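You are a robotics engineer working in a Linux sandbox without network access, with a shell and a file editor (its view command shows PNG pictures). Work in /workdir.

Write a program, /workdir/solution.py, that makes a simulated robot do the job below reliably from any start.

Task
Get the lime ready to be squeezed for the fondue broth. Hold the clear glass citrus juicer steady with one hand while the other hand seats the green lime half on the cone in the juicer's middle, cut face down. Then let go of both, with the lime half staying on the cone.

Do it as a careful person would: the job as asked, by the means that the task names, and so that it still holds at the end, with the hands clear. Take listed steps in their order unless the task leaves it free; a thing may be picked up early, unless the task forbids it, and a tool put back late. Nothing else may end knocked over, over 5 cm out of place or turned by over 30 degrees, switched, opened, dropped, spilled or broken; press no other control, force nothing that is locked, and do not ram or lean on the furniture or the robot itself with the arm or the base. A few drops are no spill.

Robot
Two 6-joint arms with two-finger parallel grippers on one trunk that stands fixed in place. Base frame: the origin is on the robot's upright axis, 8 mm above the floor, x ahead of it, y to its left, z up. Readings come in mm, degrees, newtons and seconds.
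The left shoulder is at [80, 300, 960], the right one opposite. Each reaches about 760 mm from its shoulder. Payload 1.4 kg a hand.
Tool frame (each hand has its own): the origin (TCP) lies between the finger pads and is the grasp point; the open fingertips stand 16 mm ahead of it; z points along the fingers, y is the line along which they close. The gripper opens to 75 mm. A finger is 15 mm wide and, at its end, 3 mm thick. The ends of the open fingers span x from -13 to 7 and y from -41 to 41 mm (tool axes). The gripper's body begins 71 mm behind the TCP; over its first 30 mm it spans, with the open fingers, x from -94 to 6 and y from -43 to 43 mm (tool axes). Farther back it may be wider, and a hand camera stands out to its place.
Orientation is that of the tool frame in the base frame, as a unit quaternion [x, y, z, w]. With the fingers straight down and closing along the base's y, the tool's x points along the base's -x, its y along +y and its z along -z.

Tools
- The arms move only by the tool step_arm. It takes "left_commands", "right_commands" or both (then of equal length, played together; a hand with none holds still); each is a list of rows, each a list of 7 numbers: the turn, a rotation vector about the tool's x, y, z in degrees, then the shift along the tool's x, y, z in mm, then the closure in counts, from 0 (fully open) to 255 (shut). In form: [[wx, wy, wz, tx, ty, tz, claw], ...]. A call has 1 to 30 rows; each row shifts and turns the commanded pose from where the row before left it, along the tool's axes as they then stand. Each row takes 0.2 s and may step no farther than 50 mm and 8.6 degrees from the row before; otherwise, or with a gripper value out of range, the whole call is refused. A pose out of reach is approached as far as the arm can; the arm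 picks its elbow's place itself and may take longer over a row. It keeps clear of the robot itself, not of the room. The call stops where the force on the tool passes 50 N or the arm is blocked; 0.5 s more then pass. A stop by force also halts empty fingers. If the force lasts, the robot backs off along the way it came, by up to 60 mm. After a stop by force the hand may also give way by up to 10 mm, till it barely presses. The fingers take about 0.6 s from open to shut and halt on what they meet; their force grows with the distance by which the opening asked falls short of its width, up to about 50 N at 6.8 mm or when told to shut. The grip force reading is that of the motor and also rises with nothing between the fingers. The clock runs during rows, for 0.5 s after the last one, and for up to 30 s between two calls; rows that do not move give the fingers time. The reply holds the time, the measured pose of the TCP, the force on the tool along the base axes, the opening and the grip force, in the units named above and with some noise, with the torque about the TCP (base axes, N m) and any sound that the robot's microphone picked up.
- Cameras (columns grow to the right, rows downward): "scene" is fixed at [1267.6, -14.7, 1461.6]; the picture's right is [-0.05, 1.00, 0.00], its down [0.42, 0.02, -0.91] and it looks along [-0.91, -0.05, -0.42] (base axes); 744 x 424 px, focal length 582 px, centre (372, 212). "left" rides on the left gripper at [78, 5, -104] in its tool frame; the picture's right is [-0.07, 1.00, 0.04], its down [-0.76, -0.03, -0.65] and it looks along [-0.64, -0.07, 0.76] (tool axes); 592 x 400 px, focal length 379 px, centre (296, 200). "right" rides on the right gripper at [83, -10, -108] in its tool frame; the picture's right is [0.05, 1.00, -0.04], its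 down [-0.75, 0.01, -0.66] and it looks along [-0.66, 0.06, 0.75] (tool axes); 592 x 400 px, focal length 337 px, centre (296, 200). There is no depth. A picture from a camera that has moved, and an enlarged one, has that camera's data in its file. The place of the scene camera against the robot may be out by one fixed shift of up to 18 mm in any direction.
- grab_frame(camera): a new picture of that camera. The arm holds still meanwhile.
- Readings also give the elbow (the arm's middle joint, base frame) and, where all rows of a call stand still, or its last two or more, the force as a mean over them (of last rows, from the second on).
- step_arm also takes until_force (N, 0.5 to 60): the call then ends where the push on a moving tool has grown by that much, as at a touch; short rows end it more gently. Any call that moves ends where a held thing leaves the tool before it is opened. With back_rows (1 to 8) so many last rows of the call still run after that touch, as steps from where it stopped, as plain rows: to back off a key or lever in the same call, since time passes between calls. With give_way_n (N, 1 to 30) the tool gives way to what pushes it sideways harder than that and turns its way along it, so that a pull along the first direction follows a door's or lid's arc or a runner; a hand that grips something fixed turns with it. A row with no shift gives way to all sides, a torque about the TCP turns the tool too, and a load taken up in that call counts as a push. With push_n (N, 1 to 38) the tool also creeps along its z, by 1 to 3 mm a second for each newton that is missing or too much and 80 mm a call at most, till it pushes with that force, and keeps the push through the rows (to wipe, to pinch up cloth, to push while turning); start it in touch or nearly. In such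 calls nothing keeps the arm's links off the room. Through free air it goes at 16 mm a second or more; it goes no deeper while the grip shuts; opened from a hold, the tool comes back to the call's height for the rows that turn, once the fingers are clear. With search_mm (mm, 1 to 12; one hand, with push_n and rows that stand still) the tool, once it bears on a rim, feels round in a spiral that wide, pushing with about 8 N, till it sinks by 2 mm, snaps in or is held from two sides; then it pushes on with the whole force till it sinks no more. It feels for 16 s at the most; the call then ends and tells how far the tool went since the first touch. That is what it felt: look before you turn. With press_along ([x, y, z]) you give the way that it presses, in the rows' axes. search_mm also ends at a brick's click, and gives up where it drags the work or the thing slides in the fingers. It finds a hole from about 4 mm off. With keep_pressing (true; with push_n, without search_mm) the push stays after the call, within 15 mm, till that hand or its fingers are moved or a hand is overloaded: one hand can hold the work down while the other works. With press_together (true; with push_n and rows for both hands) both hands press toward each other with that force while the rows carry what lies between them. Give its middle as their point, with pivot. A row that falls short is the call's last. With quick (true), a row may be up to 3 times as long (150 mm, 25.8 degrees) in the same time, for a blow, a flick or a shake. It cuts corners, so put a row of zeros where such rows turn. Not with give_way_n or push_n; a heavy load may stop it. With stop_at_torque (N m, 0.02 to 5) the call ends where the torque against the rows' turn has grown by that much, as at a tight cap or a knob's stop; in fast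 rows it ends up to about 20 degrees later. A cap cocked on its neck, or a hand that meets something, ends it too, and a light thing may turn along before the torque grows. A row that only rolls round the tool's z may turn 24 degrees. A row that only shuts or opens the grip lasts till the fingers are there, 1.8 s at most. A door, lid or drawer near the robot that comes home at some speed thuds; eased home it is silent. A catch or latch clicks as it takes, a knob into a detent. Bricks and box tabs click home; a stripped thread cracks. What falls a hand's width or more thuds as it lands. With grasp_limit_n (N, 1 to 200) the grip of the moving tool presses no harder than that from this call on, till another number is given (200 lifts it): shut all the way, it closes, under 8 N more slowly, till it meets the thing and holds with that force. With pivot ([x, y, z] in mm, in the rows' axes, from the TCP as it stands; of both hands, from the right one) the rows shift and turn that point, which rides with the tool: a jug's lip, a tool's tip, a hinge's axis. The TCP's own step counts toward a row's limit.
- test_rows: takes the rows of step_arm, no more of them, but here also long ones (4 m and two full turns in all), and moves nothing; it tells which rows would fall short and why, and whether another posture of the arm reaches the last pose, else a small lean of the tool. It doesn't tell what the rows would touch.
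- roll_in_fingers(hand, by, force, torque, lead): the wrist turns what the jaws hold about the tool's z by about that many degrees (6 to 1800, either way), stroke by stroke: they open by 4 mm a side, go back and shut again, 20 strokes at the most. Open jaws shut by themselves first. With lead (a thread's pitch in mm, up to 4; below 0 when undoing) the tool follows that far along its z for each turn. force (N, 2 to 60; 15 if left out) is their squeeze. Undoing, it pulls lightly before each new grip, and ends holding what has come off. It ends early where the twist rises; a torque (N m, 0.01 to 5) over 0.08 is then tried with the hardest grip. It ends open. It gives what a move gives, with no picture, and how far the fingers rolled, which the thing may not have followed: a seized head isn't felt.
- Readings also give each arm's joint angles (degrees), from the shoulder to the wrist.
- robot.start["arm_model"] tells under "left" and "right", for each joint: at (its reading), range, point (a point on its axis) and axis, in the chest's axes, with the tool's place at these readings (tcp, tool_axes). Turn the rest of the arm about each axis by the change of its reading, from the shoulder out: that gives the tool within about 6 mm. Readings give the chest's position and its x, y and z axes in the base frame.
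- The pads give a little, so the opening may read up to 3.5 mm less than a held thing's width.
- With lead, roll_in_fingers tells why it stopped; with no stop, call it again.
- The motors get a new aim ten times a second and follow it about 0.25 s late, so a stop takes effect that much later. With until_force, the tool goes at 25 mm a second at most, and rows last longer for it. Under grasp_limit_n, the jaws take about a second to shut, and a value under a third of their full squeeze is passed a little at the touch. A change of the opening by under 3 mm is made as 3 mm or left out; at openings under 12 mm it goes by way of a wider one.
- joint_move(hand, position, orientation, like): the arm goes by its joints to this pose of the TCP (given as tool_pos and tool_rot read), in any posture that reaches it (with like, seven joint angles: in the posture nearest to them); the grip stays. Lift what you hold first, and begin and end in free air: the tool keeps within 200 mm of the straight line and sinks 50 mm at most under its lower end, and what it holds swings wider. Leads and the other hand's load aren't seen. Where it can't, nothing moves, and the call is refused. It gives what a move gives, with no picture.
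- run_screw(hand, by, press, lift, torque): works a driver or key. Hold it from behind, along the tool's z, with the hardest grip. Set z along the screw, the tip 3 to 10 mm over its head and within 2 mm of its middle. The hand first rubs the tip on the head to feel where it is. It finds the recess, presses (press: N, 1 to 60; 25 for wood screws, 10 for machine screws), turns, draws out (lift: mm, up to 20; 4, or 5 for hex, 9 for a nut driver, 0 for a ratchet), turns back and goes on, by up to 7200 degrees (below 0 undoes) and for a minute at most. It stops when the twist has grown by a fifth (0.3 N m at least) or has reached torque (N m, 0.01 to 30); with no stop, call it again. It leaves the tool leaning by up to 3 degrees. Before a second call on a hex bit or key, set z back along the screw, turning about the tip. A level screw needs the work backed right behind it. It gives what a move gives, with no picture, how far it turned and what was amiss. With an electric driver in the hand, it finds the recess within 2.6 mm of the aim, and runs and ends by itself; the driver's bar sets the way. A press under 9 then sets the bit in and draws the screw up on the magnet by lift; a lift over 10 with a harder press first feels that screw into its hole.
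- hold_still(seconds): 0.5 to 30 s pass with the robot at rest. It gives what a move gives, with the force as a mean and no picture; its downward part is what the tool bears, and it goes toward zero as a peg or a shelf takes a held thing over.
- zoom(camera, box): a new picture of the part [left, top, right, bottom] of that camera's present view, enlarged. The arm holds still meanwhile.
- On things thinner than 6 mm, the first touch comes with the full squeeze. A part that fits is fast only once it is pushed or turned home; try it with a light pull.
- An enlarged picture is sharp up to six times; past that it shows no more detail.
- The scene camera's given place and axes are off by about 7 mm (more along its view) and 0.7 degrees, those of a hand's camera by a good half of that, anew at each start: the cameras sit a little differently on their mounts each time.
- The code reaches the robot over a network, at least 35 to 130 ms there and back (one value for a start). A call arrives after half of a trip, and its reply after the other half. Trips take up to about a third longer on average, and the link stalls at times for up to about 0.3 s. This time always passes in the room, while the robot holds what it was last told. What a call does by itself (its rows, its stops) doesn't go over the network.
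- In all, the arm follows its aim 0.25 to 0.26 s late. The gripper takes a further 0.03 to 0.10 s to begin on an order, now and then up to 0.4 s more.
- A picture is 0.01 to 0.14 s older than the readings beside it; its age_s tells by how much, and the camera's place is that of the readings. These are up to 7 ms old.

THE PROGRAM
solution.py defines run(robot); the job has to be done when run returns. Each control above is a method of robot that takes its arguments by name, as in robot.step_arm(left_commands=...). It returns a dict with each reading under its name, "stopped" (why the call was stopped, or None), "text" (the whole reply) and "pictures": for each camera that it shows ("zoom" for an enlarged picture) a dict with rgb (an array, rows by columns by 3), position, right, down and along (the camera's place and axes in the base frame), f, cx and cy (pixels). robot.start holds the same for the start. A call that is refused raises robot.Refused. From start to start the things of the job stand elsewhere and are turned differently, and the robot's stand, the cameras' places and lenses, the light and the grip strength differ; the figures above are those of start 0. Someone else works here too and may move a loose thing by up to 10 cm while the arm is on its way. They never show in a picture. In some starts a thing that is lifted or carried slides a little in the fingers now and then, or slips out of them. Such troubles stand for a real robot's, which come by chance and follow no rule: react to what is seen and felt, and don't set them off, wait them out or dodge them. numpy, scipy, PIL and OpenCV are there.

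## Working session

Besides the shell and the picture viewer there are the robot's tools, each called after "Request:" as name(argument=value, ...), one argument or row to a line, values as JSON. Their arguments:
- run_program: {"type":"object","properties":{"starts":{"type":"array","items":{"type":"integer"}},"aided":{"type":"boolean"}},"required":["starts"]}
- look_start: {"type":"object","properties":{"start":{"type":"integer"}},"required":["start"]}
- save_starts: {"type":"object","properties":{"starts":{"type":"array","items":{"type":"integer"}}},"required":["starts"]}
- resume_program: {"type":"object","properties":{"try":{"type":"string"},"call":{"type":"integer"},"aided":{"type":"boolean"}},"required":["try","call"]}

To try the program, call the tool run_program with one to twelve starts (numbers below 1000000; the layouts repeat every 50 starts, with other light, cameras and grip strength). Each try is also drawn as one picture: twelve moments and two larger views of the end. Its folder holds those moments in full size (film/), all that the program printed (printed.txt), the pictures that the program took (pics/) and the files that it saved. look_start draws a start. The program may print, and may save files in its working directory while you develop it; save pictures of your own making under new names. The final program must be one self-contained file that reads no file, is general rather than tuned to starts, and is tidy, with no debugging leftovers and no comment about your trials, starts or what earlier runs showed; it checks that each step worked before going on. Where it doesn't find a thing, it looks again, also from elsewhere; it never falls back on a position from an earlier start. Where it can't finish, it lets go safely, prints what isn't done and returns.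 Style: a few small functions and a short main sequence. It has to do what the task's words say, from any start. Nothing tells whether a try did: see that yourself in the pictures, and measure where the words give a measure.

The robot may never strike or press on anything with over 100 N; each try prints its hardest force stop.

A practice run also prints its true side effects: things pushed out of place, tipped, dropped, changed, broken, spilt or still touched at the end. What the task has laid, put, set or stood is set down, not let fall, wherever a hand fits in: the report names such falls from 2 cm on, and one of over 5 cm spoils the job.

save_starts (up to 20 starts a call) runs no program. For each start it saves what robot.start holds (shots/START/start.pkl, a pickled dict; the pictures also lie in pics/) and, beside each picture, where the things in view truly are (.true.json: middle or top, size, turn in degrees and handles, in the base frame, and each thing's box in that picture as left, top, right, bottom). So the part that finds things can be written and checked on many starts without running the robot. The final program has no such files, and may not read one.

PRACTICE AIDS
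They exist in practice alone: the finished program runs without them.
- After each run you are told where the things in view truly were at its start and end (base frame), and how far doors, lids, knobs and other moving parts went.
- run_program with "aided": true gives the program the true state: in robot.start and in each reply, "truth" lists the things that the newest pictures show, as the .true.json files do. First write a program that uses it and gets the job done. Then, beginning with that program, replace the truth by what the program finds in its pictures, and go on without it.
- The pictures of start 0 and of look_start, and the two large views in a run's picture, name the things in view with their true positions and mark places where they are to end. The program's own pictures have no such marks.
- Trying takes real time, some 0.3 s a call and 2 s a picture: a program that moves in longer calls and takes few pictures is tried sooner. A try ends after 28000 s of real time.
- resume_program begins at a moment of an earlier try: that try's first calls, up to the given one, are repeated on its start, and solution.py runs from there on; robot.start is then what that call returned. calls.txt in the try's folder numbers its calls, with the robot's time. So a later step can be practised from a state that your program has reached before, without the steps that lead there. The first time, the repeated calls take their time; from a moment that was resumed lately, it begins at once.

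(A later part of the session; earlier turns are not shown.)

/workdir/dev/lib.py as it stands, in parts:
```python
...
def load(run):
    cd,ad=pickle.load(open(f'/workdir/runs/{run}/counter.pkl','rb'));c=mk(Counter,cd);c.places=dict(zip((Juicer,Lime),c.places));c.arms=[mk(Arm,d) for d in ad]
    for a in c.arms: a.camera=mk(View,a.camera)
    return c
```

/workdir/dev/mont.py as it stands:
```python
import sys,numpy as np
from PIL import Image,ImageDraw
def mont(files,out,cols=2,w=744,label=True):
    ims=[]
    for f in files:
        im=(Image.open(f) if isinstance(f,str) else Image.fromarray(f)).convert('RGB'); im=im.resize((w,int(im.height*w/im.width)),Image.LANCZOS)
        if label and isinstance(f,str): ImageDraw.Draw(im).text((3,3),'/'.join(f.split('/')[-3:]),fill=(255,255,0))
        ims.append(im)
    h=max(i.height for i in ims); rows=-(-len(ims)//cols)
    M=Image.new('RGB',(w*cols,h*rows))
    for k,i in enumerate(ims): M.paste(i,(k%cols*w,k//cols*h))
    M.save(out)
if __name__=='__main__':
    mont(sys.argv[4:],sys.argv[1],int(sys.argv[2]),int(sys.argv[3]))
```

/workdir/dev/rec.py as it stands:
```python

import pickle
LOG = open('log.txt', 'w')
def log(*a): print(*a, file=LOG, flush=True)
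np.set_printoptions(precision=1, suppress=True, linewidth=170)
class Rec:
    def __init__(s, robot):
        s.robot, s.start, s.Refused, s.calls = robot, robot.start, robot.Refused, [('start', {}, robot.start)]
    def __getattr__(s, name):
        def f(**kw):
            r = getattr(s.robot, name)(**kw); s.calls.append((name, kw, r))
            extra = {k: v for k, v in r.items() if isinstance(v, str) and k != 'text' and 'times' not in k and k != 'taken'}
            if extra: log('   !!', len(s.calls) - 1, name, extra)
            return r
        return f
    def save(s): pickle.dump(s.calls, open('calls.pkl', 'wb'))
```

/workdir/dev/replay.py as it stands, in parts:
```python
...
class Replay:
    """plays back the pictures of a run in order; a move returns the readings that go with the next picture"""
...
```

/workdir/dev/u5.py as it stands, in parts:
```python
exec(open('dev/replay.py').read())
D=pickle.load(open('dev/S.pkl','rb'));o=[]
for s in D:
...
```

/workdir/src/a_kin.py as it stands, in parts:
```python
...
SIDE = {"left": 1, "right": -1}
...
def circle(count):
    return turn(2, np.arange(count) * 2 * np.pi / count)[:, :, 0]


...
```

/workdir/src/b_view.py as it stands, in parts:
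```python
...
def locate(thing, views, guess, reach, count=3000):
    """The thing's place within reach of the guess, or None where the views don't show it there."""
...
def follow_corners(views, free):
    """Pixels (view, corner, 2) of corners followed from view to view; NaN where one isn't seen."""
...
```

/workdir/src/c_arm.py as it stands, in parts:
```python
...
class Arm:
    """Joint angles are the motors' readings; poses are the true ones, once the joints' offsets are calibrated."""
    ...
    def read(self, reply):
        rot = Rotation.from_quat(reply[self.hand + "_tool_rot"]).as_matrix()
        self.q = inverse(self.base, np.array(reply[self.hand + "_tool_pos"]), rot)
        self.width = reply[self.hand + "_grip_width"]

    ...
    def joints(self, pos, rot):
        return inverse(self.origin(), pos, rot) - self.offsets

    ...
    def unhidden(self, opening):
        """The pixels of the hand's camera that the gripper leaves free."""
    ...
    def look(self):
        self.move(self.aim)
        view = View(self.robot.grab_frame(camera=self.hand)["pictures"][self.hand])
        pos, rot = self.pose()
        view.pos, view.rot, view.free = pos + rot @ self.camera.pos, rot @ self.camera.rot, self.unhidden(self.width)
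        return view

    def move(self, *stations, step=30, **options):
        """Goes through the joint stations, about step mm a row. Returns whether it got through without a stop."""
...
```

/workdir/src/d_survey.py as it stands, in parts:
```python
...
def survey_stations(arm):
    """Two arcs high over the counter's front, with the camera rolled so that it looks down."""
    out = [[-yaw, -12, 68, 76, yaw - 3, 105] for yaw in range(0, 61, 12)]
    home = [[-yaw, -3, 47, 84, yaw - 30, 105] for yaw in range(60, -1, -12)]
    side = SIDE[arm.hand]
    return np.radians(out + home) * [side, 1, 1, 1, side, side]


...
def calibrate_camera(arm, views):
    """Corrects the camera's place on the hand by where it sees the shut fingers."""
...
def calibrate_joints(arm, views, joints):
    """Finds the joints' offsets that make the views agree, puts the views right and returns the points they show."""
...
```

```bash
cd /workdir && cat src/g_steps.py; cat dev/hooks.py; cat dev/build.sh
```

```text
# The steps


def let_go(arm):
    away = 45 * UP if arm.holding is Juicer else approach(arm.pose()[1])
    arm.opening = min(arm.width + 24, 75)
    arm.move(*[arm.aim] * 4)
    arm.holding = None
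    arm.move(arm.shifted(arm.q, away), step=8)


def hold_juicer(counter, arm, seat):
    """Pinches the juicer's rim, clear of the other arm's joints 'seat', so lightly that the juice isn't stirred."""
    for _ in range(4):
        counter.z = counter.inspect(arm, Juicer)[2]
        q, cost = rim_pose(counter, arm, seat)
        if cost > IMPOSSIBLE:
            break
        arm.opening = RIM_OPENING
        if not counter.travel(arm, arm.shifted(q, 45 * UP)):
            continue
        arm.holding = Juicer
        arm.settle(arm.shifted(q, 22 * UP))
        if arm.settle(q):
            arm.shut(RIM_FORCE)
            lifted = arm.pose()[0][2] - arm.pose(q)[0][2]
            if lifted > 4:
                arm.move(arm.shifted(arm.q, -(lifted + 9) * UP), step=3)
            if 2 < arm.width < 40:
                return
        let_go(arm)
    raise Unfinished("the juicer can't be held")


def last_look(counter, arm, thing, reach=10):
    """From where the hand waits: how far the thing lies off its supposed place, or None if it isn't seen there."""
    place = locate(thing, [arm.look()], counter.places[thing], np.array([reach, reach, 4, 0]))
    if place is None:
        return None
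    shift, counter.places[thing] = (place - counter.places[thing])[:3], place
    return shift


def grip_lime(counter, arm, q):
    """Grips the lime where it lies and notes how it sits in the hand. Returns whether that worked."""
    arm.opening = 75
    shift = last_look(counter, arm, Lime) if counter.travel(arm, arm.shifted(q, approach(arm.pose(q)[1]))) else None
    if shift is None:
        return False
    arm.settle(arm.shifted(q, shift + 8 * UP))
    arm.move(arm.shifted(arm.aim, -10 * UP), step=4)
    arm.shut(LIME_FORCE)
    (pos, rot), place = arm.pose(), counter.places[Lime]
    face = ((place[:3] - pos) @ rot) * [1, 0, 1] - (pinch_offset(rot, place[3]) @ rot) * [0, 1, 0]
    arm.holding, arm.load = Lime, (face, UP @ rot)
    return has_lime(arm)


def lift_lime(arm):
    return arm.move(arm.shifted(arm.q, 28 * UP), step=6) and has_lime(arm)


def has_lime(arm):
    return arm.holding is Lime and 28 < arm.width < 58


def lower_lime(arm, q):
    """Lowers the lime till it bears. Returns whether it got down to its place at q."""
    if not arm.settle(arm.shifted(q, 28 * UP)):
        return False
    arm.settle(arm.shifted(q, 14 * UP))
    arm.move(arm.shifted(arm.aim, -20 * UP), step=4)
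    return arm.pose()[0][2] - arm.pose(q)[0][2] < 12


def set_lime_down(counter, arm, point):
    q = put_pose(counter, arm, point, *arm.load)[0]
    if counter.travel(arm, arm.shifted(q, 30 * UP)) and lower_lime(arm, q):
        counter.places[Lime][:3] = point
    let_go(arm)


def seat_lime(counter, arm):
    """Carries the lime over the cone, lowers it and lets go. Returns whether it went down onto the cone."""
    for dip in (20, 35, 50):
        if not has_lime(arm) or not counter.travel(arm, counter.viewpoint(arm, Juicer, dip, low=True)):
            continue
        if last_look(counter, arm, Juicer, reach=35) is None:
            continue
        q = put_pose(counter, arm, seat_point(counter), *arm.load)[0]
        if counter.travel(arm, arm.shifted(q, 42 * UP)):
            shift = last_look(counter, arm, Juicer, reach=6)
            if lower_lime(arm, q if shift is None else arm.shifted(q, shift)):
                counter.places[Lime][:3] = seat_point(counter)
                let_go(arm)
                return True
    return False


def release(counter, arm):
    """Lets go of what the hand holds, setting the lime back down first."""
    if has_lime(arm):
        set_lime_down(counter, arm, counter.places[Lime][:3])
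    elif arm.holding:
        let_go(arm)


def withdraw(counter, arm):
    release(counter, arm)
    counter.travel(arm, parked(arm))


def seated(counter):
    offset = counter.places[Lime][:3] - seat_point(counter)
    return np.hypot(*offset[:2]) < 12 and abs(offset[2]) < 10


def move_lime(counter):
    """Takes the lime one step on: onto the cone, or first to a handier place. Returns whether it is on the cone."""
    seater, holder = sorted(counter.arms, key=lambda arm: seating_cost(counter, arm))
    seat = usual_seat_pose(counter, seater)[0]
    rim = rim_pose(counter, holder, seat)[0]

    def pick(arm, beside=None):
        return pick_pose(counter, arm, counter.places[Lime], tilt_at(seater, seat), beside)

    direct = pick(seater, rim)[1] < AWKWARD
    arm = seater if direct else min(seater, holder, key=lambda arm: pick(arm)[1])
    counter.inspect(arm, Lime)
    q, cost = pick(arm, rim if direct else None)
    if cost > IMPOSSIBLE and not direct:
        raise Unfinished("neither hand can reach the lime half")
    if cost < (3 * AWKWARD if direct else IMPOSSIBLE) and grip_lime(counter, arm, q):
        if direct:
            hold_juicer(counter, holder, seat)
            if lift_lime(arm):
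                seat_lime(counter, arm)
            withdraw(counter, holder)
        else:
            spot = handy_spot(counter, arm, seater, rim)
            if lift_lime(arm):
                set_lime_down(counter, arm, spot)
    release(counter, arm)
    counter.inspect(arm, Lime)
    withdraw(counter, arm)
    return seated(counter)


def run(robot):
    arms = [Arm(robot, hand) for hand in SIDE]
    counter = None
    try:
        for arm in arms:
            raise_arm(arm)
        counter = Counter(robot, arms)
        if not any(move_lime(counter) for _ in range(6)):
            raise Unfinished("it didn't stay there")
        print("The lime half sits on the cone.")
    except (Unfinished, robot.Refused) as trouble:
        print("Not done: the lime half isn't seated on the cone:", trouble)
    for arm in arms if counter else ():
        withdraw(counter, arm)

import time,traceback
TR={};ROB=[]
def truth():
    for c in ROB[0].calls[-3:]:
        for t in c[2].get('truth',[]): TR[t['name']]=t
    return TR
def tplace(thing):
    T=truth()
    try:
        if thing is Juicer: J=T['glass citrus juicer'];return np.array([*T['juicer cone']['top'][:2],J['foot_top_z'][0],J['size'][1]/157])
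        L=T['lime half'];return np.array([*L['centre'][:2],L['centre'][2]-L['size'][2]/2,(L['size'][0]+L['size'][1])/105.2])
    except KeyError: return np.zeros(4)
def st():
    T=truth();return f"L-J {tplace(Lime)[:3]-tplace(Juicer)[:3]} tiltL {T.get('lime half',{}).get('tilt')} J {tplace(Juicer)[:3]} {T.get('glass citrus juicer',{}).get('tilt')}"
def hook(owner,name,after):
    get=(lambda:owner[name]) if isinstance(owner,dict) else (lambda:getattr(owner,name));f=get()
    def g(*a,**k):
        r=f(*a,**k);m=after(r,*a,**k)
        if m: log(len(ROB[0].calls)-1,name,m)
        return r
    owner.__setitem__(name,g) if isinstance(owner,dict) else setattr(owner,name,g)
def ang(arm,q):
    R=arm.pose(q)[1];return 'tilt %.0f slope %.0f q4 %.0f q5 %.0f'%(*np.degrees([np.arccos(-R[2,2]),np.arcsin(R[2,1]),q[4],q[5]]),)
G=globals()
hook(G,'locate',lambda r,thing,views,guess,reach,*a:f'{thing.__name__} {len(views)} reach {reach[0]} '+('None' if r is None else f"{'%.2f'%agreement(thing,views,r[None],thing.rough)[0]} {r*[1,1,1,100]}"+('' if thing is Fingers else f' err {(r-tplace(thing))*[1,1,1,100]}')))
hook(G,'survey',lambda r,arm:f'{arm.hand} {np.degrees(arm.offsets)} {len(r[1])}')
for n in('pick_pose','put_pose','rim_pose'): hook(G,n,lambda r,c,arm,*a,**k:f'{arm.hand} cost {r[1]:.2f} {ang(arm,r[0])}')
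hook(G,'handy_spot',lambda r,*a:f'{r}')
hook(G,'let_go',lambda r,arm,*a:f'{arm.hand} {st()}')
hook(Counter,'__init__',lambda r,c,*a:f'z {c.z} true {tplace(Juicer)[2]} posts {len(c.clutter)} tall {(c.clutter[:,3]>10).sum()}')
hook(Arm,'settle',lambda r,arm,q,*a:f'{arm.hand} err {arm.pose()[0]-arm.pose(q)[0]} {st()}')
hook(Arm,'shut',lambda r,arm,*a,**k:f'{arm.hand} w {arm.width} tcp-L {arm.pose()[0]-tplace(Lime)[:3]} {st()}')
hook(Arm,'look',lambda r,arm:truth() and None)
def snap(p,r=150):
    if len(ROB)<2: ROB.append(ROB[0].start['pictures'].get('scene') or ROB[0].grab_frame(camera='scene')['pictures']['scene'])
    c=ROB[1];d=np.array(p)-c['position'];z=d@c['along'];u=c['cx']+c['f']*(d@c['right'])/z;v=c['cy']+c['f']*(d@c['down'])/z
    a=min(372,r*c['f']/z);b=a*424/744;u=np.clip(u,a,744-a);v=np.clip(v,b,424-b)
    return ROB[0].zoom(camera='scene',box=[round(float(x),1) for x in (u-a,v-b,u+a,v+b)])
_let_go=let_go
def let_go(arm,*a):
    snap(arm.pose()[0]+15*UP);log(len(ROB[0].calls)-1,'before open',arm.hand,'w',arm.width,ROB[0].calls[-2][2].get(arm.hand+'_grip_force'),'aim-pose',arm.pose(arm.aim)[0]-arm.pose()[0],st());_let_go(arm,*a)
hook(Arm,'shut',lambda r,arm,*a:snap(arm.pose()[0]+15*UP) and None)
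_run=run
def run(robot):
    ROB.append(Rec(robot));truth()
    try: _run(ROB[0])
    except Exception: log(traceback.format_exc());print('CRASH')
    finally: ROB[0].save()
LOC=[]
hook(G,'locate',lambda r,thing,views,guess,reach,*a:thing is not Fingers and LOC.append((len(ROB[0].calls)-1,thing.__name__,[v.__dict__ for v in views],np.array(guess),reach,r,tplace(thing),dict(TR))))
hook(Counter,'__init__',lambda r,c,*a:pickle.dump(({k:(list(v.values()) if k=='places' else v) for k,v in c.__dict__.items() if k not in('robot','arms')},[{**{k:v for k,v in a.__dict__.items() if k!='robot'},'camera':{**a.camera.__dict__,'rgb':0,'grey':0}} for a in c.arms]),open('counter.pkl','wb')))
hook(Rec,'save',lambda r,*a:pickle.dump(LOC,open('loc.pkl','wb')))
#!/bin/sh
# usage: dev/build.sh [final | extra files before hooks]
cd /workdir
if [ "$1" = final ]; then cat src/[a-z]_*.py > solution.py; else cat src/[a-z]_*.py dev/rec.py "$@" dev/hooks.py > solution.py; fi
python3 -m py_compile solution.py
```

```bash
cd /workdir && ls runs | tail -20 && cat runs/018_start3/log.txt | cut -c1-200 | head -70; cat dev/sum.py dev/lib.py dev/replay.py dev/inhand.py dev/mkres.py
```

```text
009_start4
009_start6
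010_start0
010_start25
010_start34
012_start0
012_start1
012_start2
012_start25
013_start0
014_start0
015_start0
016_start25
017_start25
018_start0
018_start10
018_start3
018_start4
018_start5
018_start7
41 locate Fingers 6 reach 13 0.50 [-0.1  1.2  3.   0. ]
41 survey left [ 0.1  0.1  0.  -2.2  2.  -2.1] 803
77 locate Fingers 6 reach 13 0.48 [-2.8 -1.   3.8  0. ]
77 survey right [-0.1  0.4  0.1  4.5  0.8 -1.4] 306
77 locate Juicer 12 reach 270.0 0.77 [543.3 103.4 874.7  87.5] err [-2.7  8.4  4.7 -2.3]
77 locate Lime 12 reach 270.0 0.54 [559.7 -51.1 863.   91.2] err [30.7 11.9 -7.5  0.9]
77 __init__ z 873.0 true 870.0 posts 137 tall 27
77 put_pose left cost 0.00 tilt 42 slope 0 q4 -3 q5 3
77 rim_pose right cost 0.53 tilt 52 slope 19 q4 31 q5 -3
77 pick_pose left cost 90.22 tilt 58 slope 21 q4 -1 q5 26
77 put_pose right cost 0.00 tilt 42 slope 0 q4 -2 q5 2
77 rim_pose left cost 0.45 tilt 54 slope -20 q4 -45 q5 20
77 pick_pose right cost 0.19 tilt 40 slope -0 q4 -29 q5 41
77 put_pose right cost 0.00 tilt 42 slope 0 q4 -2 q5 2
77 rim_pose left cost 0.45 tilt 54 slope -20 q4 -45 q5 20
77 pick_pose right cost 0.19 tilt 40 slope -0 q4 -29 q5 41
83 locate Lime 2 reach 40.0 0.64 [535.2 -59.9 870.9  91.7] err [6.2 3.1 0.4 1.4]
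83 pick_pose right cost 0.67 tilt 36 slope -0 q4 -36 q5 77
86 locate Lime 1 reach 10 None
92 locate Lime 2 reach 40.0 None
104 locate Lime 4 reach 270.0 0.51 [ 555.6 -109.2  863.    91.5] err [27.6 10.8 -7.5  1.2]
110 locate Lime 2 reach 40.0 0.59 [ 535.9 -116.4  860.4   91.7] err [  7.9   3.6 -10.1   1.4]
111 put_pose left cost 0.00 tilt 42 slope 0 q4 -3 q5 3
111 rim_pose right cost 0.53 tilt 52 slope 19 q4 31 q5 -3
111 pick_pose left cost 98.68 tilt 58 slope 25 q4 -22 q5 45
111 put_pose right cost 0.00 tilt 42 slope 0 q4 -2 q5 2
111 rim_pose left cost 0.45 tilt 54 slope -20 q4 -45 q5 20
111 pick_pose right cost 0.03 tilt 40 slope -0 q4 -1 q5 2
111 put_pose right cost 0.00 tilt 42 slope 0 q4 -2 q5 2
111 rim_pose left cost 0.45 tilt 54 slope -20 q4 -45 q5 20
111 pick_pose right cost 0.03 tilt 40 slope -0 q4 -1 q5 2
117 locate Lime 2 reach 40.0 0.66 [ 536.9 -119.5  866.5   91.7] err [ 8.9  0.5 -4.   1.4]
117 pick_pose right cost 0.01 tilt 40 slope -0 q4 -1 q5 2
120 locate Lime 1 reach 10 0.87 [ 527.2 -124.5  870.5   91.7] err [-0.8 -4.5 -0.   1.4]
122 settle right err [ 0.6 -0.3  0.4] L-J [ -18.  -215.     0.5] tiltL 0 J [546.  95. 870.] 0
124 shut right w 42.9 tcp-L [-3.6  1.4 16. ] L-J [ -16.  -221.     0.5] tiltL 0 J [546.  95. 870.] 0
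131 locate Juicer 2 reach 40.0 0.48 [547.1  99.1 871.2  89.4] err [ 1.1  4.1  1.2 -0.4]
131 rim_pose left cost 0.42 tilt 52 slope -19 q4 -43 q5 20
135 settle left err [ 1.2 -0.   1.4] L-J [ -16.  -221.     0.5] tiltL 0 J [546.  95. 870.] 0
138 settle left err [ 0.  -0.6  1.6] L-J [ -16.  -221.     0.5] tiltL 0 J [546.  95. 870.] 0
139 shut left w 19.4 tcp-L [ 59.9 269.6  31.3] L-J [ -14.  -217.     0.5] tiltL 0 J [544.  91. 870.] 0
144 locate Juicer 1 reach 35 0.33 [554.3  90.7 875.2  89.4] err [ 9.3 -0.3  5.2 -0.4]
144 put_pose right cost 0.02 tilt 40 slope -0 q4 6 q5 -6
147 locate Juicer 1 reach 6 0.37 [557.   89.9 879.2  89.4] err [12.  -1.1  9.2 -0.4]
149 settle right err [-0.  -0.2  1.4] L-J [ 0.  -5.  55.5] tiltL 0 J [545.  91. 870.] 0
152 settle right err [ 0.1 -0.3  0.9] L-J [ 0.  -5.  40.5] tiltL 1 J [545.  91. 870.] 0
154 before open right w 42.9 15.9 aim-pose [ 2.9 -1.6 -3. ] L-J [ 1.   0.  28.5] tiltL 1 J [545.  90. 870.] 0
156 let_go right L-J [ 1.   0.  27.5] tiltL 2 J [545.  90. 870.] 0
157 before open left w 19.4 4.5 aim-pose [-2.1  0.7 -3.7] L-J [ 1.   0.  27.5] tiltL 2 J [545.  90. 870.] 0
159 let_go left L-J [ 1.   0.  27.5] tiltL 2 J [545.  90. 870.] 0
166 locate Lime 2 reach 40.0 0.71 [549.7  95.9 895.7  91.5] err [ 3.7  5.9 -1.8  1.2]
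167 put_pose left cost 0.00 tilt 42 slope 0 q4 -3 q5 3
167 rim_pose right cost 0.48 tilt 54 slope 20 q4 32 q5 -2
167 pick_pose left cost 0.48 tilt 38 slope -0 q4 -16 q5 21
167 put_pose right cost 0.00 tilt 42 slope 0 q4 -2 q5 2
167 rim_pose left cost 0.62 tilt 54 slope -20 q4 -50 q5 31
167 pick_pose right cost 1.34 tilt 48 slope 0 q4 -27 q5 28
167 put_pose left cost 0.00 tilt 42 slope 0 q4 -3 q5 3
167 rim_pose right cost 0.48 tilt 54 slope 20 q4 32 q5 -2
167 pick_pose left cost 0.48 tilt 38 slope -0 q4 -16 q5 21
173 locate Lime 2 reach 40.0 0.75 [547.2  95.  896.6  91.5] err [ 1.2  5.  -0.9  1.2]
173 pick_pose left cost 0.46 tilt 38 slope -0 q4 -10 q5 12
176 locate Lime 1 reach 10 0.86 [546.   95.3 896.3  91.5] err [ 0.   5.3 -1.2  1.2]
178 settle left err [-0.2  1.1 -1.5] L-J [ 1.   0.  27.5] tiltL 2 J [545.  90. 870.] 0
180 shut left w 45.2 tcp-L [-4.   4.4 10.2] L-J [ 1.   1.  28.5] tiltL 3 J [547.  91. 870.] 0
187 locate Juicer 2 reach 40.0 None
199 locate Juicer 4 reach 270.0 0.40 [581.1 111.  861.2  93.1] err [34.1 19.  -8.8  3.3]
205 locate Juicer 2 reach 40.0 None
217 locate Juicer 4 reach 270.0 0.39 [581.9 114.1 861.2  92.1] err [34.9 22.1 -8.8  2.3]
223 locate Juicer 2 reach 40.0 None
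"""short digest of runs: sum.py 018 [starts]"""
import sys,glob,re
for d in sorted(glob.glob(f'/workdir/runs/{sys.argv[1]}_*')):
    if sys.argv[2:] and d.split('start')[1] not in sys.argv[2:]: continue
    o=[];pose=''
    for l in open(d+'/log.txt'):
        w=l.split();f=lambda k:','.join('%.0f'%float(x) for x in re.search(k+r' \[(.*?)\]',l)[1].split()[:3])
        if len(w)<2: continue
        if w[0]=='!!' or 'Error' in l: o.append(l.strip()[:70])
        elif w[1]=='locate' and (w[2]!='Fingers' or 'None' in l):
            if w[3]=='12' and 'None' not in l and max(abs(int(x)) for x in f('err').split(','))<13: continue
            o.append(f'{w[2][0]}{w[3]}'+(f'@{w[0]} None' if 'None' in l else f'({w[6][1:]}) {f("err")}'))
        elif w[1].endswith('_pose'): pose=f'{w[2][0]} c{w[4]} t{w[6]} s{w[8]}';pp=pose if w[1]=='put_pose' else pp
        elif w[1]=='shut': o.append(f'SHUT@{w[0]} {pose} w{w[4]} Jt{w[-1]}')
        elif w[1]=='handy_spot': o.append(l.strip())
        elif w[1]=='settle':
            if max(abs(int(x)) for x in f('err').split(','))>3: o.append(f'settle@{w[0]} {f("err")}')
            if max(abs(int(x)) for x in f('L-J').split(',')[:2])<40: o.append('over '+f('L-J')+' t'+w[w.index('tiltL')+1])
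        elif w[1]=='before': o.append(f'OPEN@{w[0]} '+(pp+' '+f('L-J') if float(w[5])>38 else 'w'+w[5]+' F'+w[6])+f' Jt{w[-1]}')
    print('==',d.split('/')[-1],'; '.join(o).replace('-0','0'))
exec(open('/workdir/dev/replay.py').read())
def mk(k,d): o=k.__new__(k);o.__dict__.update(d);return o
def load(run):
    cd,ad=pickle.load(open(f'/workdir/runs/{run}/counter.pkl','rb'));c=mk(Counter,cd);c.places=dict(zip((Juicer,Lime),c.places));c.arms=[mk(Arm,d) for d in ad]
    for a in c.arms: a.camera=mk(View,a.camera)
    return c
import glob,pickle,sys,time,json
for f in sorted(glob.glob('/workdir/src/[a-z]_*.py')): exec(compile(open(f).read(),f,'exec'))
sys.path.insert(0,'/workdir/dev')
from mont import mont
np.set_printoptions(precision=1,suppress=True,linewidth=190)
class Replay:
    """plays back the pictures of a run in order; a move returns the readings that go with the next picture"""
    def __init__(s,run):
        s.calls=pickle.load(open(f'/workdir/runs/{run}/calls.pkl','rb'));s.start=s.calls[0][2];s.pics=[i for i,c in enumerate(s.calls) if c[0]=='grab_frame'];s.n=0
        s.T={}
        for c in s.calls[:56][::-1]:
            for t in c[2].get('truth',[]): s.T.setdefault(t['name'],t)
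        if s.T:
            J=s.T['glass citrus juicer'];s.z0=J['foot_top_z'][0]
            s.J=np.array([*s.T['juicer cone']['top'][:2],s.z0,J['size'][1]/157]);s.L=np.array([*s.T['lime half']['centre'][:2],s.z0,s.J[3]])
    def step_arm(s,**kw):
        i=s.pics[min(s.n,len(s.pics)-1)]
        while s.calls[i][0]!='step_arm': i-=1
        return s.calls[i][2]
    def grab_frame(s,camera): s.n+=1;return s.calls[s.pics[s.n-1]][2]
exec(open('/workdir/dev/lib.py').read())
for d in sorted(sum([glob.glob(f'/workdir/runs/{p}*') for p in sys.argv[1:]],[])):
    run=d.split('/')[-1];c=load(run);C=pickle.load(open(d+'/calls.pkl','rb'));o=[];last=None
    for i,k in enumerate(C):
        L=[t for t in k[2].get('truth',[]) if t['name']=='lime half']
        for a in c.arms if L and k[0]=='step_arm' else():
            a.read(k[2]);p,R=a.pose();v=L[0]['centre']-p;fw=unit(np.cross(UP,R[:,1]));fw*=np.sign(fw@R[:,2])
            if np.linalg.norm(v)<30 and 30<a.width<53:
                s=np.array([v@fw,v[2],L[0]['tilt']/3,a.width*2])
                if last is None or abs(s-last).max()>1.6: o.append('%d:fw%.0f,z%.0f,t%d,w%.1f'%(i,*s[:2],L[0]['tilt'],a.width));last=s
    print(run,*o[:7])
"""mkres.py run call -> dev/res.py (restore(robot) gives the calibrated Counter), prints the call number for resume_program"""
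import sys,base64,pickle,numpy as np
from scipy.spatial.transform import Rotation
run,n=sys.argv[1],int(sys.argv[2]);C=pickle.load(open(f'/workdir/runs/{run}/calls.pkl','rb'));aim={}
for h in('left','right'):
    p=np.array(C[0][2][h+'_tool_pos']);r=Rotation.from_quat(C[0][2][h+'_tool_rot'])
    for c in C[:n+1]:
        for w in c[1].get(h+'_commands',[]): p=p+r.apply(w[3:6]);r=r*Rotation.from_rotvec(w[:3],degrees=True);o=(255-w[6])/3.4
    aim[h]=(p.tolist(),r.as_matrix().tolist(),o)
open('/workdir/dev/res.py','w').write(f'''
def restore(robot):
    import base64
    cd,ad=pickle.loads(base64.b64decode({base64.b64encode(open(f'/workdir/runs/{run}/counter.pkl','rb').read())!r}))
    def mk(k,d): o=k.__new__(k);o.__dict__.update(d);return o
    c=mk(Counter,cd);c.robot=robot;c.places=dict(zip((Juicer,Lime),c.places));c.arms=[mk(Arm,d) for d in ad]
    for a in c.arms:
        a.robot=robot;a.camera=mk(View,a.camera);a.read(robot.start);p,r,a.opening={aim!r}[a.hand];a.aim=inverse(a.base,np.array(p),np.array(r))
    return c
''')
print(C[n][0],C[n][2]['t']);print(*[l[:80] for l in open(f'/workdir/runs/{run}/calls.txt') if f" {C[n][2]['t']}" in l[:40]])
```

```bash
cd /workdir && ls runs/018_start3 runs/018_start3/pics | head -60; cat dev/mont.py dev/rec.py; sed -n 1,60p dev/t6.py; cat dev/v3.py
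```

```text
runs/018_start3:
calls.pkl
calls.txt
counter.pkl
film
film.png
loc.pkl
log.txt
pics
printed.txt
solution.py

runs/018_start3/pics:
000_left.json
000_left.png
000_right.json
000_right.png
000_scene.json
000_scene.png
010_left.json
010_left.png
013_left.json
013_left.png
017_left.json
017_left.png
020_left.json
020_left.png
023_left.json
023_left.png
027_left.json
027_left.png
030_left.json
030_left.png
034_left.json
034_left.png
037_left.json
037_left.png
040_left.json
040_left.png
044_left.json
044_left.png
047_left.json
047_left.png
051_right.json
051_right.png
054_right.json
054_right.png
057_right.json
057_right.png
061_right.json
061_right.png
064_right.json
064_right.png
067_right.json
067_right.png
071_right.json
071_right.png
074_right.json
074_right.png
077_right.json
import sys,numpy as np
from PIL import Image,ImageDraw
def mont(files,out,cols=2,w=744,label=True):
    ims=[]
    for f in files:
        im=(Image.open(f) if isinstance(f,str) else Image.fromarray(f)).convert('RGB'); im=im.resize((w,int(im.height*w/im.width)),Image.LANCZOS)
        if label and isinstance(f,str): ImageDraw.Draw(im).text((3,3),'/'.join(f.split('/')[-3:]),fill=(255,255,0))
        ims.append(im)
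    h=max(i.height for i in ims); rows=-(-len(ims)//cols)
    M=Image.new('RGB',(w*cols,h*rows))
    for k,i in enumerate(ims): M.paste(i,(k%cols*w,k//cols*h))
    M.save(out)
if __name__=='__main__':
    mont(sys.argv[4:],sys.argv[1],int(sys.argv[2]),int(sys.argv[3]))

import pickle
LOG = open('log.txt', 'w')
def log(*a): print(*a, file=LOG, flush=True)
np.set_printoptions(precision=1, suppress=True, linewidth=170)
class Rec:
    def __init__(s, robot):
        s.robot, s.start, s.Refused, s.calls = robot, robot.start, robot.Refused, [('start', {}, robot.start)]
    def __getattr__(s, name):
        def f(**kw):
            r = getattr(s.robot, name)(**kw); s.calls.append((name, kw, r))
            extra = {k: v for k, v in r.items() if isinstance(v, str) and k != 'text' and 'times' not in k and k != 'taken'}
            if extra: log('   !!', len(s.calls) - 1, name, extra)
            return r
        return f
    def save(s): pickle.dump(s.calls, open('calls.pkl', 'wb'))
exec(open('dev/t5.py').read().split('for s in (16')[0])
for s in (16,23,25,34):
    D=pickle.load(open(f'runs/008_start{s}/data.pkl','rb'))
    cmd=np.array([d['cmd'] for d in D]);q=np.array([inverse(base,d['p'],d['R'])[0] for d in D])
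    step=np.degrees(np.diff(cmd,axis=0,prepend=cmd[:1]));big=abs(step).max(1)>1;tq=torque(q);tq-=tq.mean(0)
    print('start',s,'w',D[0]['w'],D[-1]['w'],'ja-q',np.std(np.abs([d['ja'] for d in D])[:,[0,1,3,4]]-abs(np.degrees(q[:,:4])),0))
    L=np.array([d['L']['centre'] for d in D]);sg=np.sign(np.diff(q,axis=0,prepend=q[:1]))
    for name,use in(('none',[0,0,0,0]),('off',[1,0,0,0]),('off+lash',[1,0,1,0]),('off+grav+lash',[1,1,1,0]),('all+gain',[1,1,1,1])):
        def res(x):
            x=x.reshape(-1,6);*_,P,R=forward(base,q+np.radians(use[0]*x[1]+use[1]*x[2]*tq*.2+use[2]*x[3]*sg+use[3]*x[4]*(q-q.mean(0))));return np.r_[(P+R@x[0,:3]+x[0,3:]-L)[big].ravel(),x[0]/[10,3,10,50,50,50],x[1:].ravel()/3]
        o=optimize.least_squares(res,np.zeros(30),loss='soft_l1');r=o.fun[:-30].reshape(-1,3);x=o.x.reshape(-1,6)
        print('  ',name,r.std(0),x[0],*[x[i+1].round(1).tolist() for i in range(4) if use[i]])
exec(open('/workdir/dev/replay.py').read())
def mk(d):
    v=View.__new__(View);v.__dict__.update(d);return v
def tp(T,thing):
    if thing is Juicer: J=T['glass citrus juicer'];return np.array([*T['juicer cone']['top'][:2],T['juicer cone']['top'][2]-30*J['size'][1]/157,J['size'][1]/157])
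    L=T['lime half'];return np.array([*L['centre'][:2],L['centre'][2]-L['size'][2]/2,(L['size'][0]+L['size'][1])/105.2])
def single(thing,v,p,r=14):
    s=thing.sure;thing.sure=-1;q=locate(thing,[v],p,np.array([r,r,r,0]),4000);thing.sure=s
    sight=unit(p[:3]+15*UP-v.pos);ac=unit(np.cross(sight,UP));e=(q-p)[:3]
    return np.array([e@sight,e@ac,e@np.cross(ac,sight)]),[agreement(thing,[v],q[None],b)[0] for b in(.7,1.5,2.2)],np.linalg.norm(p[:3]-v.pos),np.degrees(np.arcsin(-sight[2])),q
def draw(v,thing,q,img=None,col=(255,0,0)):
    img=v.rgb.copy() if img is None else img
    for x in v.project(thing.outline(v.pos,q[None])).reshape(-1,2): cv2.circle(img,np.round(x).astype(int),1,col,-1)
    return img
if __name__=='__main__':
  for run,V in pickle.load(open('dev/V.pkl','rb')).items():
    for i,h,d,T in V:
        v=mk(d)
        for thing in(Juicer,Lime):
            p=tp(T,thing)
            if np.linalg.norm(p[:3]-v.pos)>340 or sample(v.free,v.project(thing.outline(v.pos,p[None]))[0]).mean()<.3: continue
            e,s,dist,dip,q=single(thing,v,p);print(run,i,h,thing.__name__,'dist %.0f dip %.0f'%(dist,dip),'err',e,'score',np.array(s)*100)
```

```bash
cd /workdir && python3 dev/mont.py /tmp/m.png 4 444 $(ls runs/018_start3/pics/0[5-8]*_right.png | head -12)
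```

```text
(no output)
```

View /tmp/m.png

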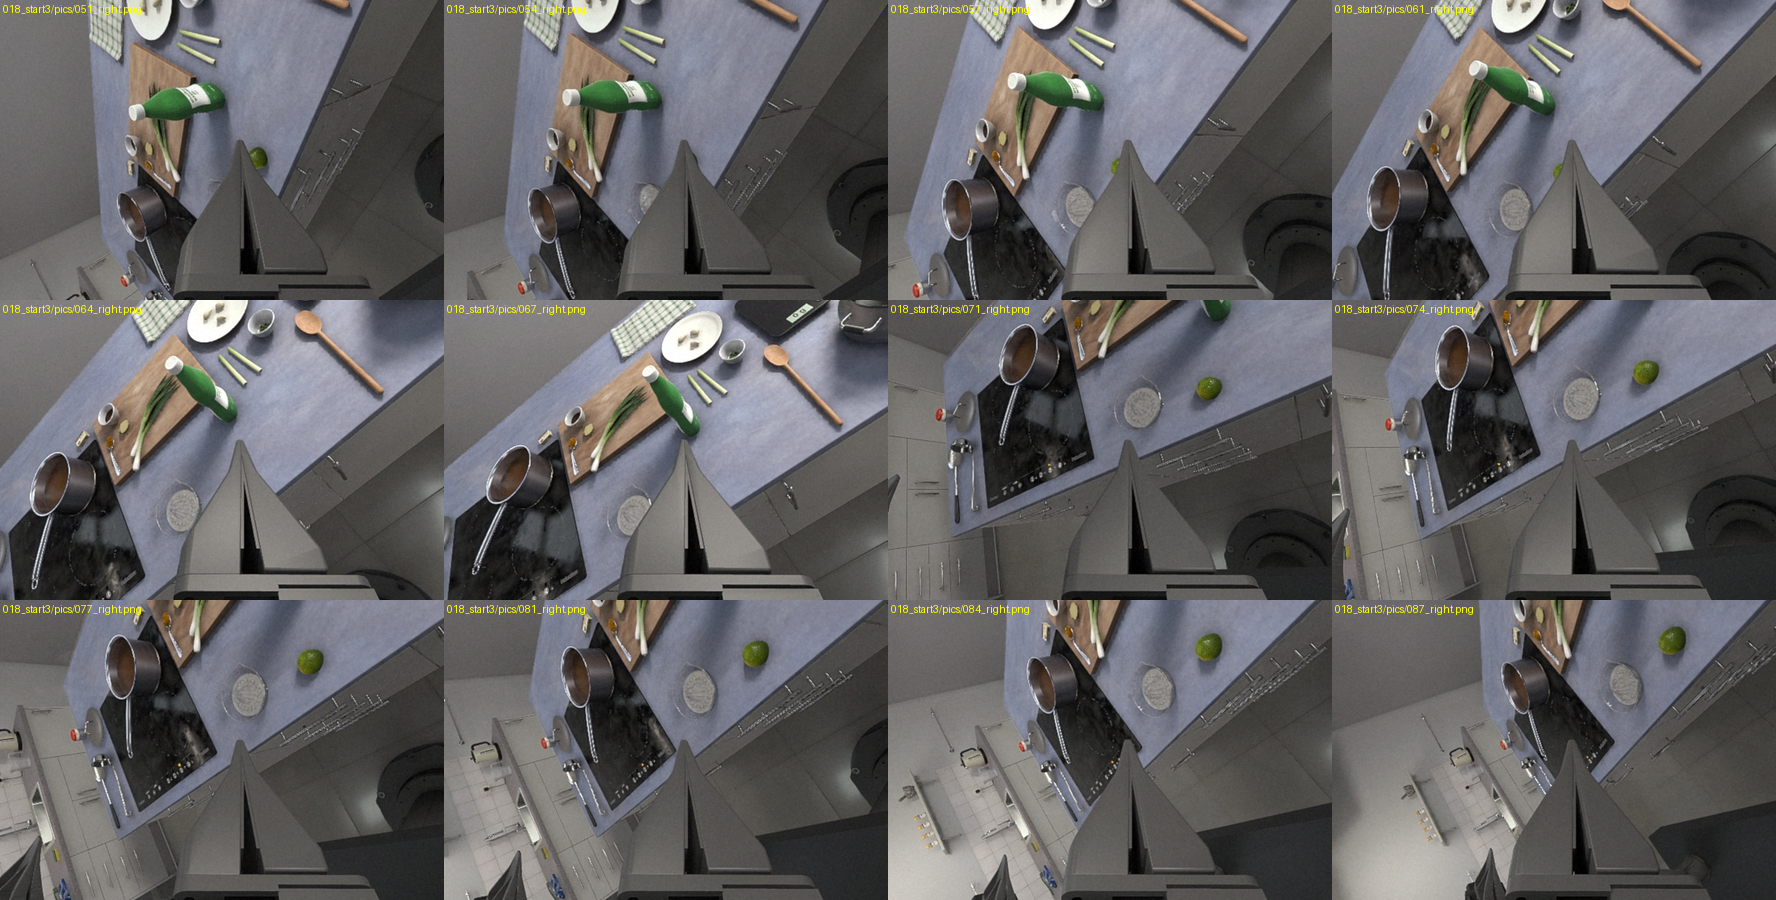

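```bash
cd /workdir && cat > dev/w1.py <<'E'
exec(open('/workdir/dev/lib.py').read())
import copy
def getviews(run):
    r=Replay(run);out=[]
    for h in SIDE:
        a=Arm(r,h);a.opening=0;views=[];joints=[]
        for s in survey_stations(a):
            a.move(s);views.append(a.look());joints.append(a.q)
        calibrate_camera(a,[copy.copy(v) for v in views]);a.robot=None
        out.append((a,views,np.array(joints)))
    return out,r.J,r.L
if __name__=='__main__':
    import os
    D=pickle.load(open('dev/S.pkl','rb')) if os.path.exists('dev/S.pkl') else {}
    for d in sorted(sum([glob.glob(f'runs/{p}_*') for p in sys.argv[1:]],[])):
        run=d.split('/')[-1]
        if run in D: continue
        try: D[run]=getviews(run)
        except Exception as e: print(run,repr(e))
    pickle.dump(D,open('dev/S.pkl','wb'));print(list(D))
E
time python3 dev/w1.py 009 010 012 018; ls -la dev/S.pkl
```

```text
[1, 4, 6, 13, 14, 19, 22, 24, 27, 33, '009_start1', '009_start13', '009_start14', '009_start19', '009_start22', '009_start24', '009_start27', '009_start33', '009_start4', '009_start6', '010_start0', '010_start25', '010_start34', '012_start0', '012_start1', '012_start2', '012_start25', '018_start0', '018_start10', '018_start3', '018_start4', '018_start5', '018_start7']
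-rw-r--r-- 1 agent agent 1016592628 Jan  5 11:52 dev/S.pkl
real	1m10.309s
user	0m57.927s
sys	0m14.658s
```

```bash
cd /workdir && python3 - <<'E'
exec(open('/workdir/dev/lib.py').read())
import os
D=pickle.load(open('dev/S.pkl','rb'));os.makedirs('dev/S',exist_ok=True)
for k,v in D.items():
    if isinstance(k,str): pickle.dump(v,open(f'dev/S/{k}.pkl','wb'))
os.remove('dev/S.pkl')
E
python3 - <<'E'
s=open('/workdir/dev/w1.py').read()
s=s[:s.index("    import os")]+'''    import os
    for d in sorted(sum([glob.glob(f'runs/{p}_*') for p in sys.argv[1:]],[])):
        run=d.split('/')[-1]
        if not os.path.exists(f'dev/S/{run}.pkl'): pickle.dump(getviews(run),open(f'dev/S/{run}.pkl','wb'))
'''
open('/workdir/dev/w1.py','w').write(s)
E
cat > dev/w2.py <<'E'
exec(open('/workdir/dev/lib.py').read())
ls=optimize.least_squares;O=[]
def ls2(*a,**k):
    o=ls(*a,**k);O.append(o);return o
optimize.least_squares=ls2
for f in sorted(glob.glob('dev/S/'+sys.argv[1]+'*')):
    A,J,L=pickle.load(open(f,'rb'))
    for a,views,joints in A:
        P=calibrate_joints(a,views,joints);o=O[-1]
        e=[locate(t,views,p,np.array([45,45,45,0]),6000) for t,p in((Juicer,J),(Lime,L))]
        print(f[6:-4],a.hand,len(P),o.nfev,'res %.2f'%np.median(abs(o.fun)),np.degrees(a.offsets),'mount',o.x[6:9],'play %.1f'%o.x[9:].std(),*[None if x is None else (x-p)[:3].round() for x,p in zip(e,(J,L))],flush=True)
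E
time python3 dev/w2.py 01
```

```text
010_start0 left 718 10 res 0.18 [ 0.1 -0.1  0.   3.5  0.3  1.5] mount [-0.1  0.3  0.4] play 0.8 [-1.  5.  0.] [ 2.  2. -1.]
010_start0 right 599 12 res 0.18 [ 0.1  0.7  0.1 -1.5 -0.8 -0.7] mount [-1.4  0.1  0.4] play 0.8 [-3. -7. -3.] [-3. -6. -1.]
010_start25 left 803 9 res 0.14 [ 0.  -0.1 -0.  -1.   1.2 -1.6] mount [-1.4  0.7  0.4] play 0.7 [-0.  4.  1.] [2. 7. 1.]
010_start25 right 844 10 res 0.17 [-0.   0.2  0.1 -1.9 -1.3  3.4] mount [-1.   0.5 -0.3] play 0.6 [ 0. -6.  4.] [-1. -3. -1.]
010_start34 left 445 11 res 0.21 [-0.   0.5  0.1 -2.2 -2.4 -2.2] mount [ 2.3 -0.3 -0.2] play 0.6 [-5.  2. -4.] [-4.  1. -2.]
010_start34 right 540 18 res 0.18 [-0.1  0.4  0.1  3.  -0.4 -2.2] mount [-1.   0.2 -0.2] play 0.7 [-8. -7.  1.] [-4. -4.  2.]
012_start0 left 561 11 res 0.19 [0.  0.1 0.  3.5 0.3 1.6] mount [-0.1  0.6  0.3] play 0.8 [ 0.  4. -1.] [ 3.  0. -3.]
012_start0 right 439 22 res 0.21 [ 0.   0.5  0.1 -1.5 -0.6 -0.6] mount [-1.4  0.6  0.4] play 0.7 [-3. -8. -1.] [-3. -7. -0.]
012_start1 left 821 9 res 0.16 [ 0.   0.3  0.2  3.1 -0.8 -1.5] mount [0.3 1.1 0. ] play 0.9 [ 1.  2. -2.] [-1.  4.  3.]
012_start1 right 489 13 res 0.26 [-0.1  0.2  0.1  2.5  0.5  0.8] mount [-0.7  1.1  0.4] play 0.8 [-4. -9.  8.] [-2. -5.  1.]
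012_start2 left 738 10 res 0.17 [ 0.1  0.3 -0.   4.2 -0.6  0.4] mount [-0.4 -0.5  0.4] play 0.8 [ 4. -3. -6.] [ 3. -7. -3.]
012_start2 right 687 11 res 0.21 [-0.1  0.2  0.1  1.5 -0.  -1.4] mount [ 0.1  1.3 -0. ] play 0.7 [-3. -8.  1.] [-2. -7.  3.]
012_start25 left 796 10 res 0.15 [ 0.   0.   0.  -1.2  1.1 -1.6] mount [-1.4  1.3  0.1] play 0.8 [ 2.  3. -1.] [ 5.  4. -1.]
012_start25 right 878 11 res 0.17 [-0.1  0.1  0.  -1.8 -1.3  3.5] mount [-0.6  0.7 -0.4] play 0.8 [ 2. -5.  2.] [-0. -4. -2.]
018_start0 left 560 11 res 0.19 [0.1 0.1 0.  3.4 0.3 1.6] mount [-0.1  0.6  0.2] play 0.8 [ 0.  4. -2.] [ 3.  0. -3.]
018_start0 right 424 11 res 0.21 [ 0.1  0.5  0.1 -1.4 -0.3 -0.6] mount [-1.3  1.3  0.3] play 0.8 [-4. -8. -0.] [-3. -7.  1.]
018_start10 left 445 10 res 0.18 [-0.   0.2  0.2  0.9 -1.3  1.1] mount [-0.7  1.   0.2] play 0.6 [-2.  3. -1.] [-2. -1. -3.]
018_start10 right 599 11 res 0.19 [ 0.   0.4  0.1 -0.4  0.3 -6.7] mount [-1.4  0.5 -0.3] play 0.7 [-5. -2.  2.] [-3. -0. -1.]
018_start3 left 801 10 res 0.16 [ 0.1  0.1  0.  -2.2  2.  -2.1] mount [-0.9  1.5  0.1] play 1.0 [ 0.  6. -3.] [-1. 10.  4.]
018_start3 right 306 25 res 0.35 [-0.   0.3  0.1  4.5  0.8 -1.4] mount [6.7 4.2 0.5] play 2.3 [38. 23. -8.] [ 38.  23. -28.]
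018_start4 left 761 10 res 0.15 [ 0.   0.   0.1 -2.4 -1.1  0.4] mount [-1.1  1.9  0.3] play 0.8 [-1.  3.  1.] [1. 4. 4.]
018_start4 right 492 11 res 0.18 [-0.   0.3  0.1  2.1 -0.9 -0.6] mount [-0.9  0.4  0.2] play 0.8 [3. 1. 1.] [ 6.  4. -3.]
018_start5 left 931 11 res 0.16 [ 0.  -0.1  0.   1.9  1.1  3. ] mount [0.1 0.5 0.5] play 0.8 [-1. -0. -0.] [-1.  5.  5.]
018_start5 right 654 10 res 0.15 [-0.   0.6  0.1 -1.   1.2 -0.6] mount [-0.5 -0.6  0.1] play 0.8 [-5. -3.  5.] [-5. -2.  5.]
018_start7 left 723 9 res 0.16 [ 0.  -0.2 -0.  -3.9  0.8  0. ] mount [0.5 1.1 0.3] play 0.8 [ 4. -2. -3.] [ 7. -2. -2.]
018_start7 right 488 12 res 0.18 [-0.   0.5  0.1 -4.6  1.2  4.8] mount [1.3 0.5 0.3] play 0.9 [-7. -2.  4.] [-6. -1.  3.]
real	1m25.665s
user	2m4.787s
sys	0m2.053s
```

```bash
cd /workdir && cat > dev/w3.py <<'E'
exec(open('/workdir/dev/w2.py').read().split('for f in sorted')[0])
A,J,L=pickle.load(open('dev/S/018_start3.pkl','rb'))
a,views,joints=A[1]
px=follow_corners(views,a.unhidden(0));seen=np.isfinite(px[...,0]);print(seen.sum(1),(seen[1:]&seen[:-1]).sum(1))
P=calibrate_joints(a,views,joints);o=O[-1];print(o.x[9:].reshape(-1,3).T);print(np.degrees(joints-survey_stations(a)))
ims=[]
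for i in (0,4,5,6,7,10):
    im=views[i].rgb.copy();im[views[i].free==0]//=2
    for p,q in zip(px[i],px[i+1]):
        if np.isfinite(p[0]+q[0]): cv2.line(im,p.astype(int),q.astype(int),(255,255,0),1);cv2.circle(im,p.astype(int),2,(255,0,0),-1)
    ims.append(im)
mont(ims,'/tmp/m.png',3,592)
E
python3 dev/w3.py
```

```text
[169 219 281 338 318 325 238 364 434 455 340 251] [169 219 257 299 297 118 224 346 401 340 251]
[[-1.1 -2.6 -2.7 -1.8 -0.5  0.9  3.5  3.2  1.9  0.8  0.2  1.2]
 [ 1.8  2.7  0.9 -0.4 -1.6 -0.  -3.5 -2.9 -1.  -0.   2.2  3.2]
 [ 3.4  3.7  2.7  0.8  0.1 -0.8 -3.9 -3.7 -3.7 -1.6  1.   2.1]]
[[ 0.4 -0.1 -0.7  0.6 -0.4  0.5]
 [ 0.1 -0.  -0.2  0.2  0.2  0.6]
 [-0.2  0.2 -0.2  0.3  0.4  0.5]
 [ 0.4  0.2  0.   0.5 -0.2  0.9]
 [ 0.2  0.5  0.1  0.5  0.1  0.8]
 [-0.1  0.5 -0.2  0.7  0.4  0.7]
 [ 0.1 -0.3  0.7 -0.8 -0.4 -0.3]
 [ 0.2  0.5 -1.3  0.6 -0.1 -0.3]
 [ 0.2  0.5 -1.1  0.4 -0.1 -0.5]
 [ 0.6  0.2 -0.4  0.2 -0.7 -0.4]
 [ 0.3 -0.   0.3 -0.1 -0.3 -0.5]
 [ 0.3  0.  -0.2  0.1 -0.4 -0.6]]
```

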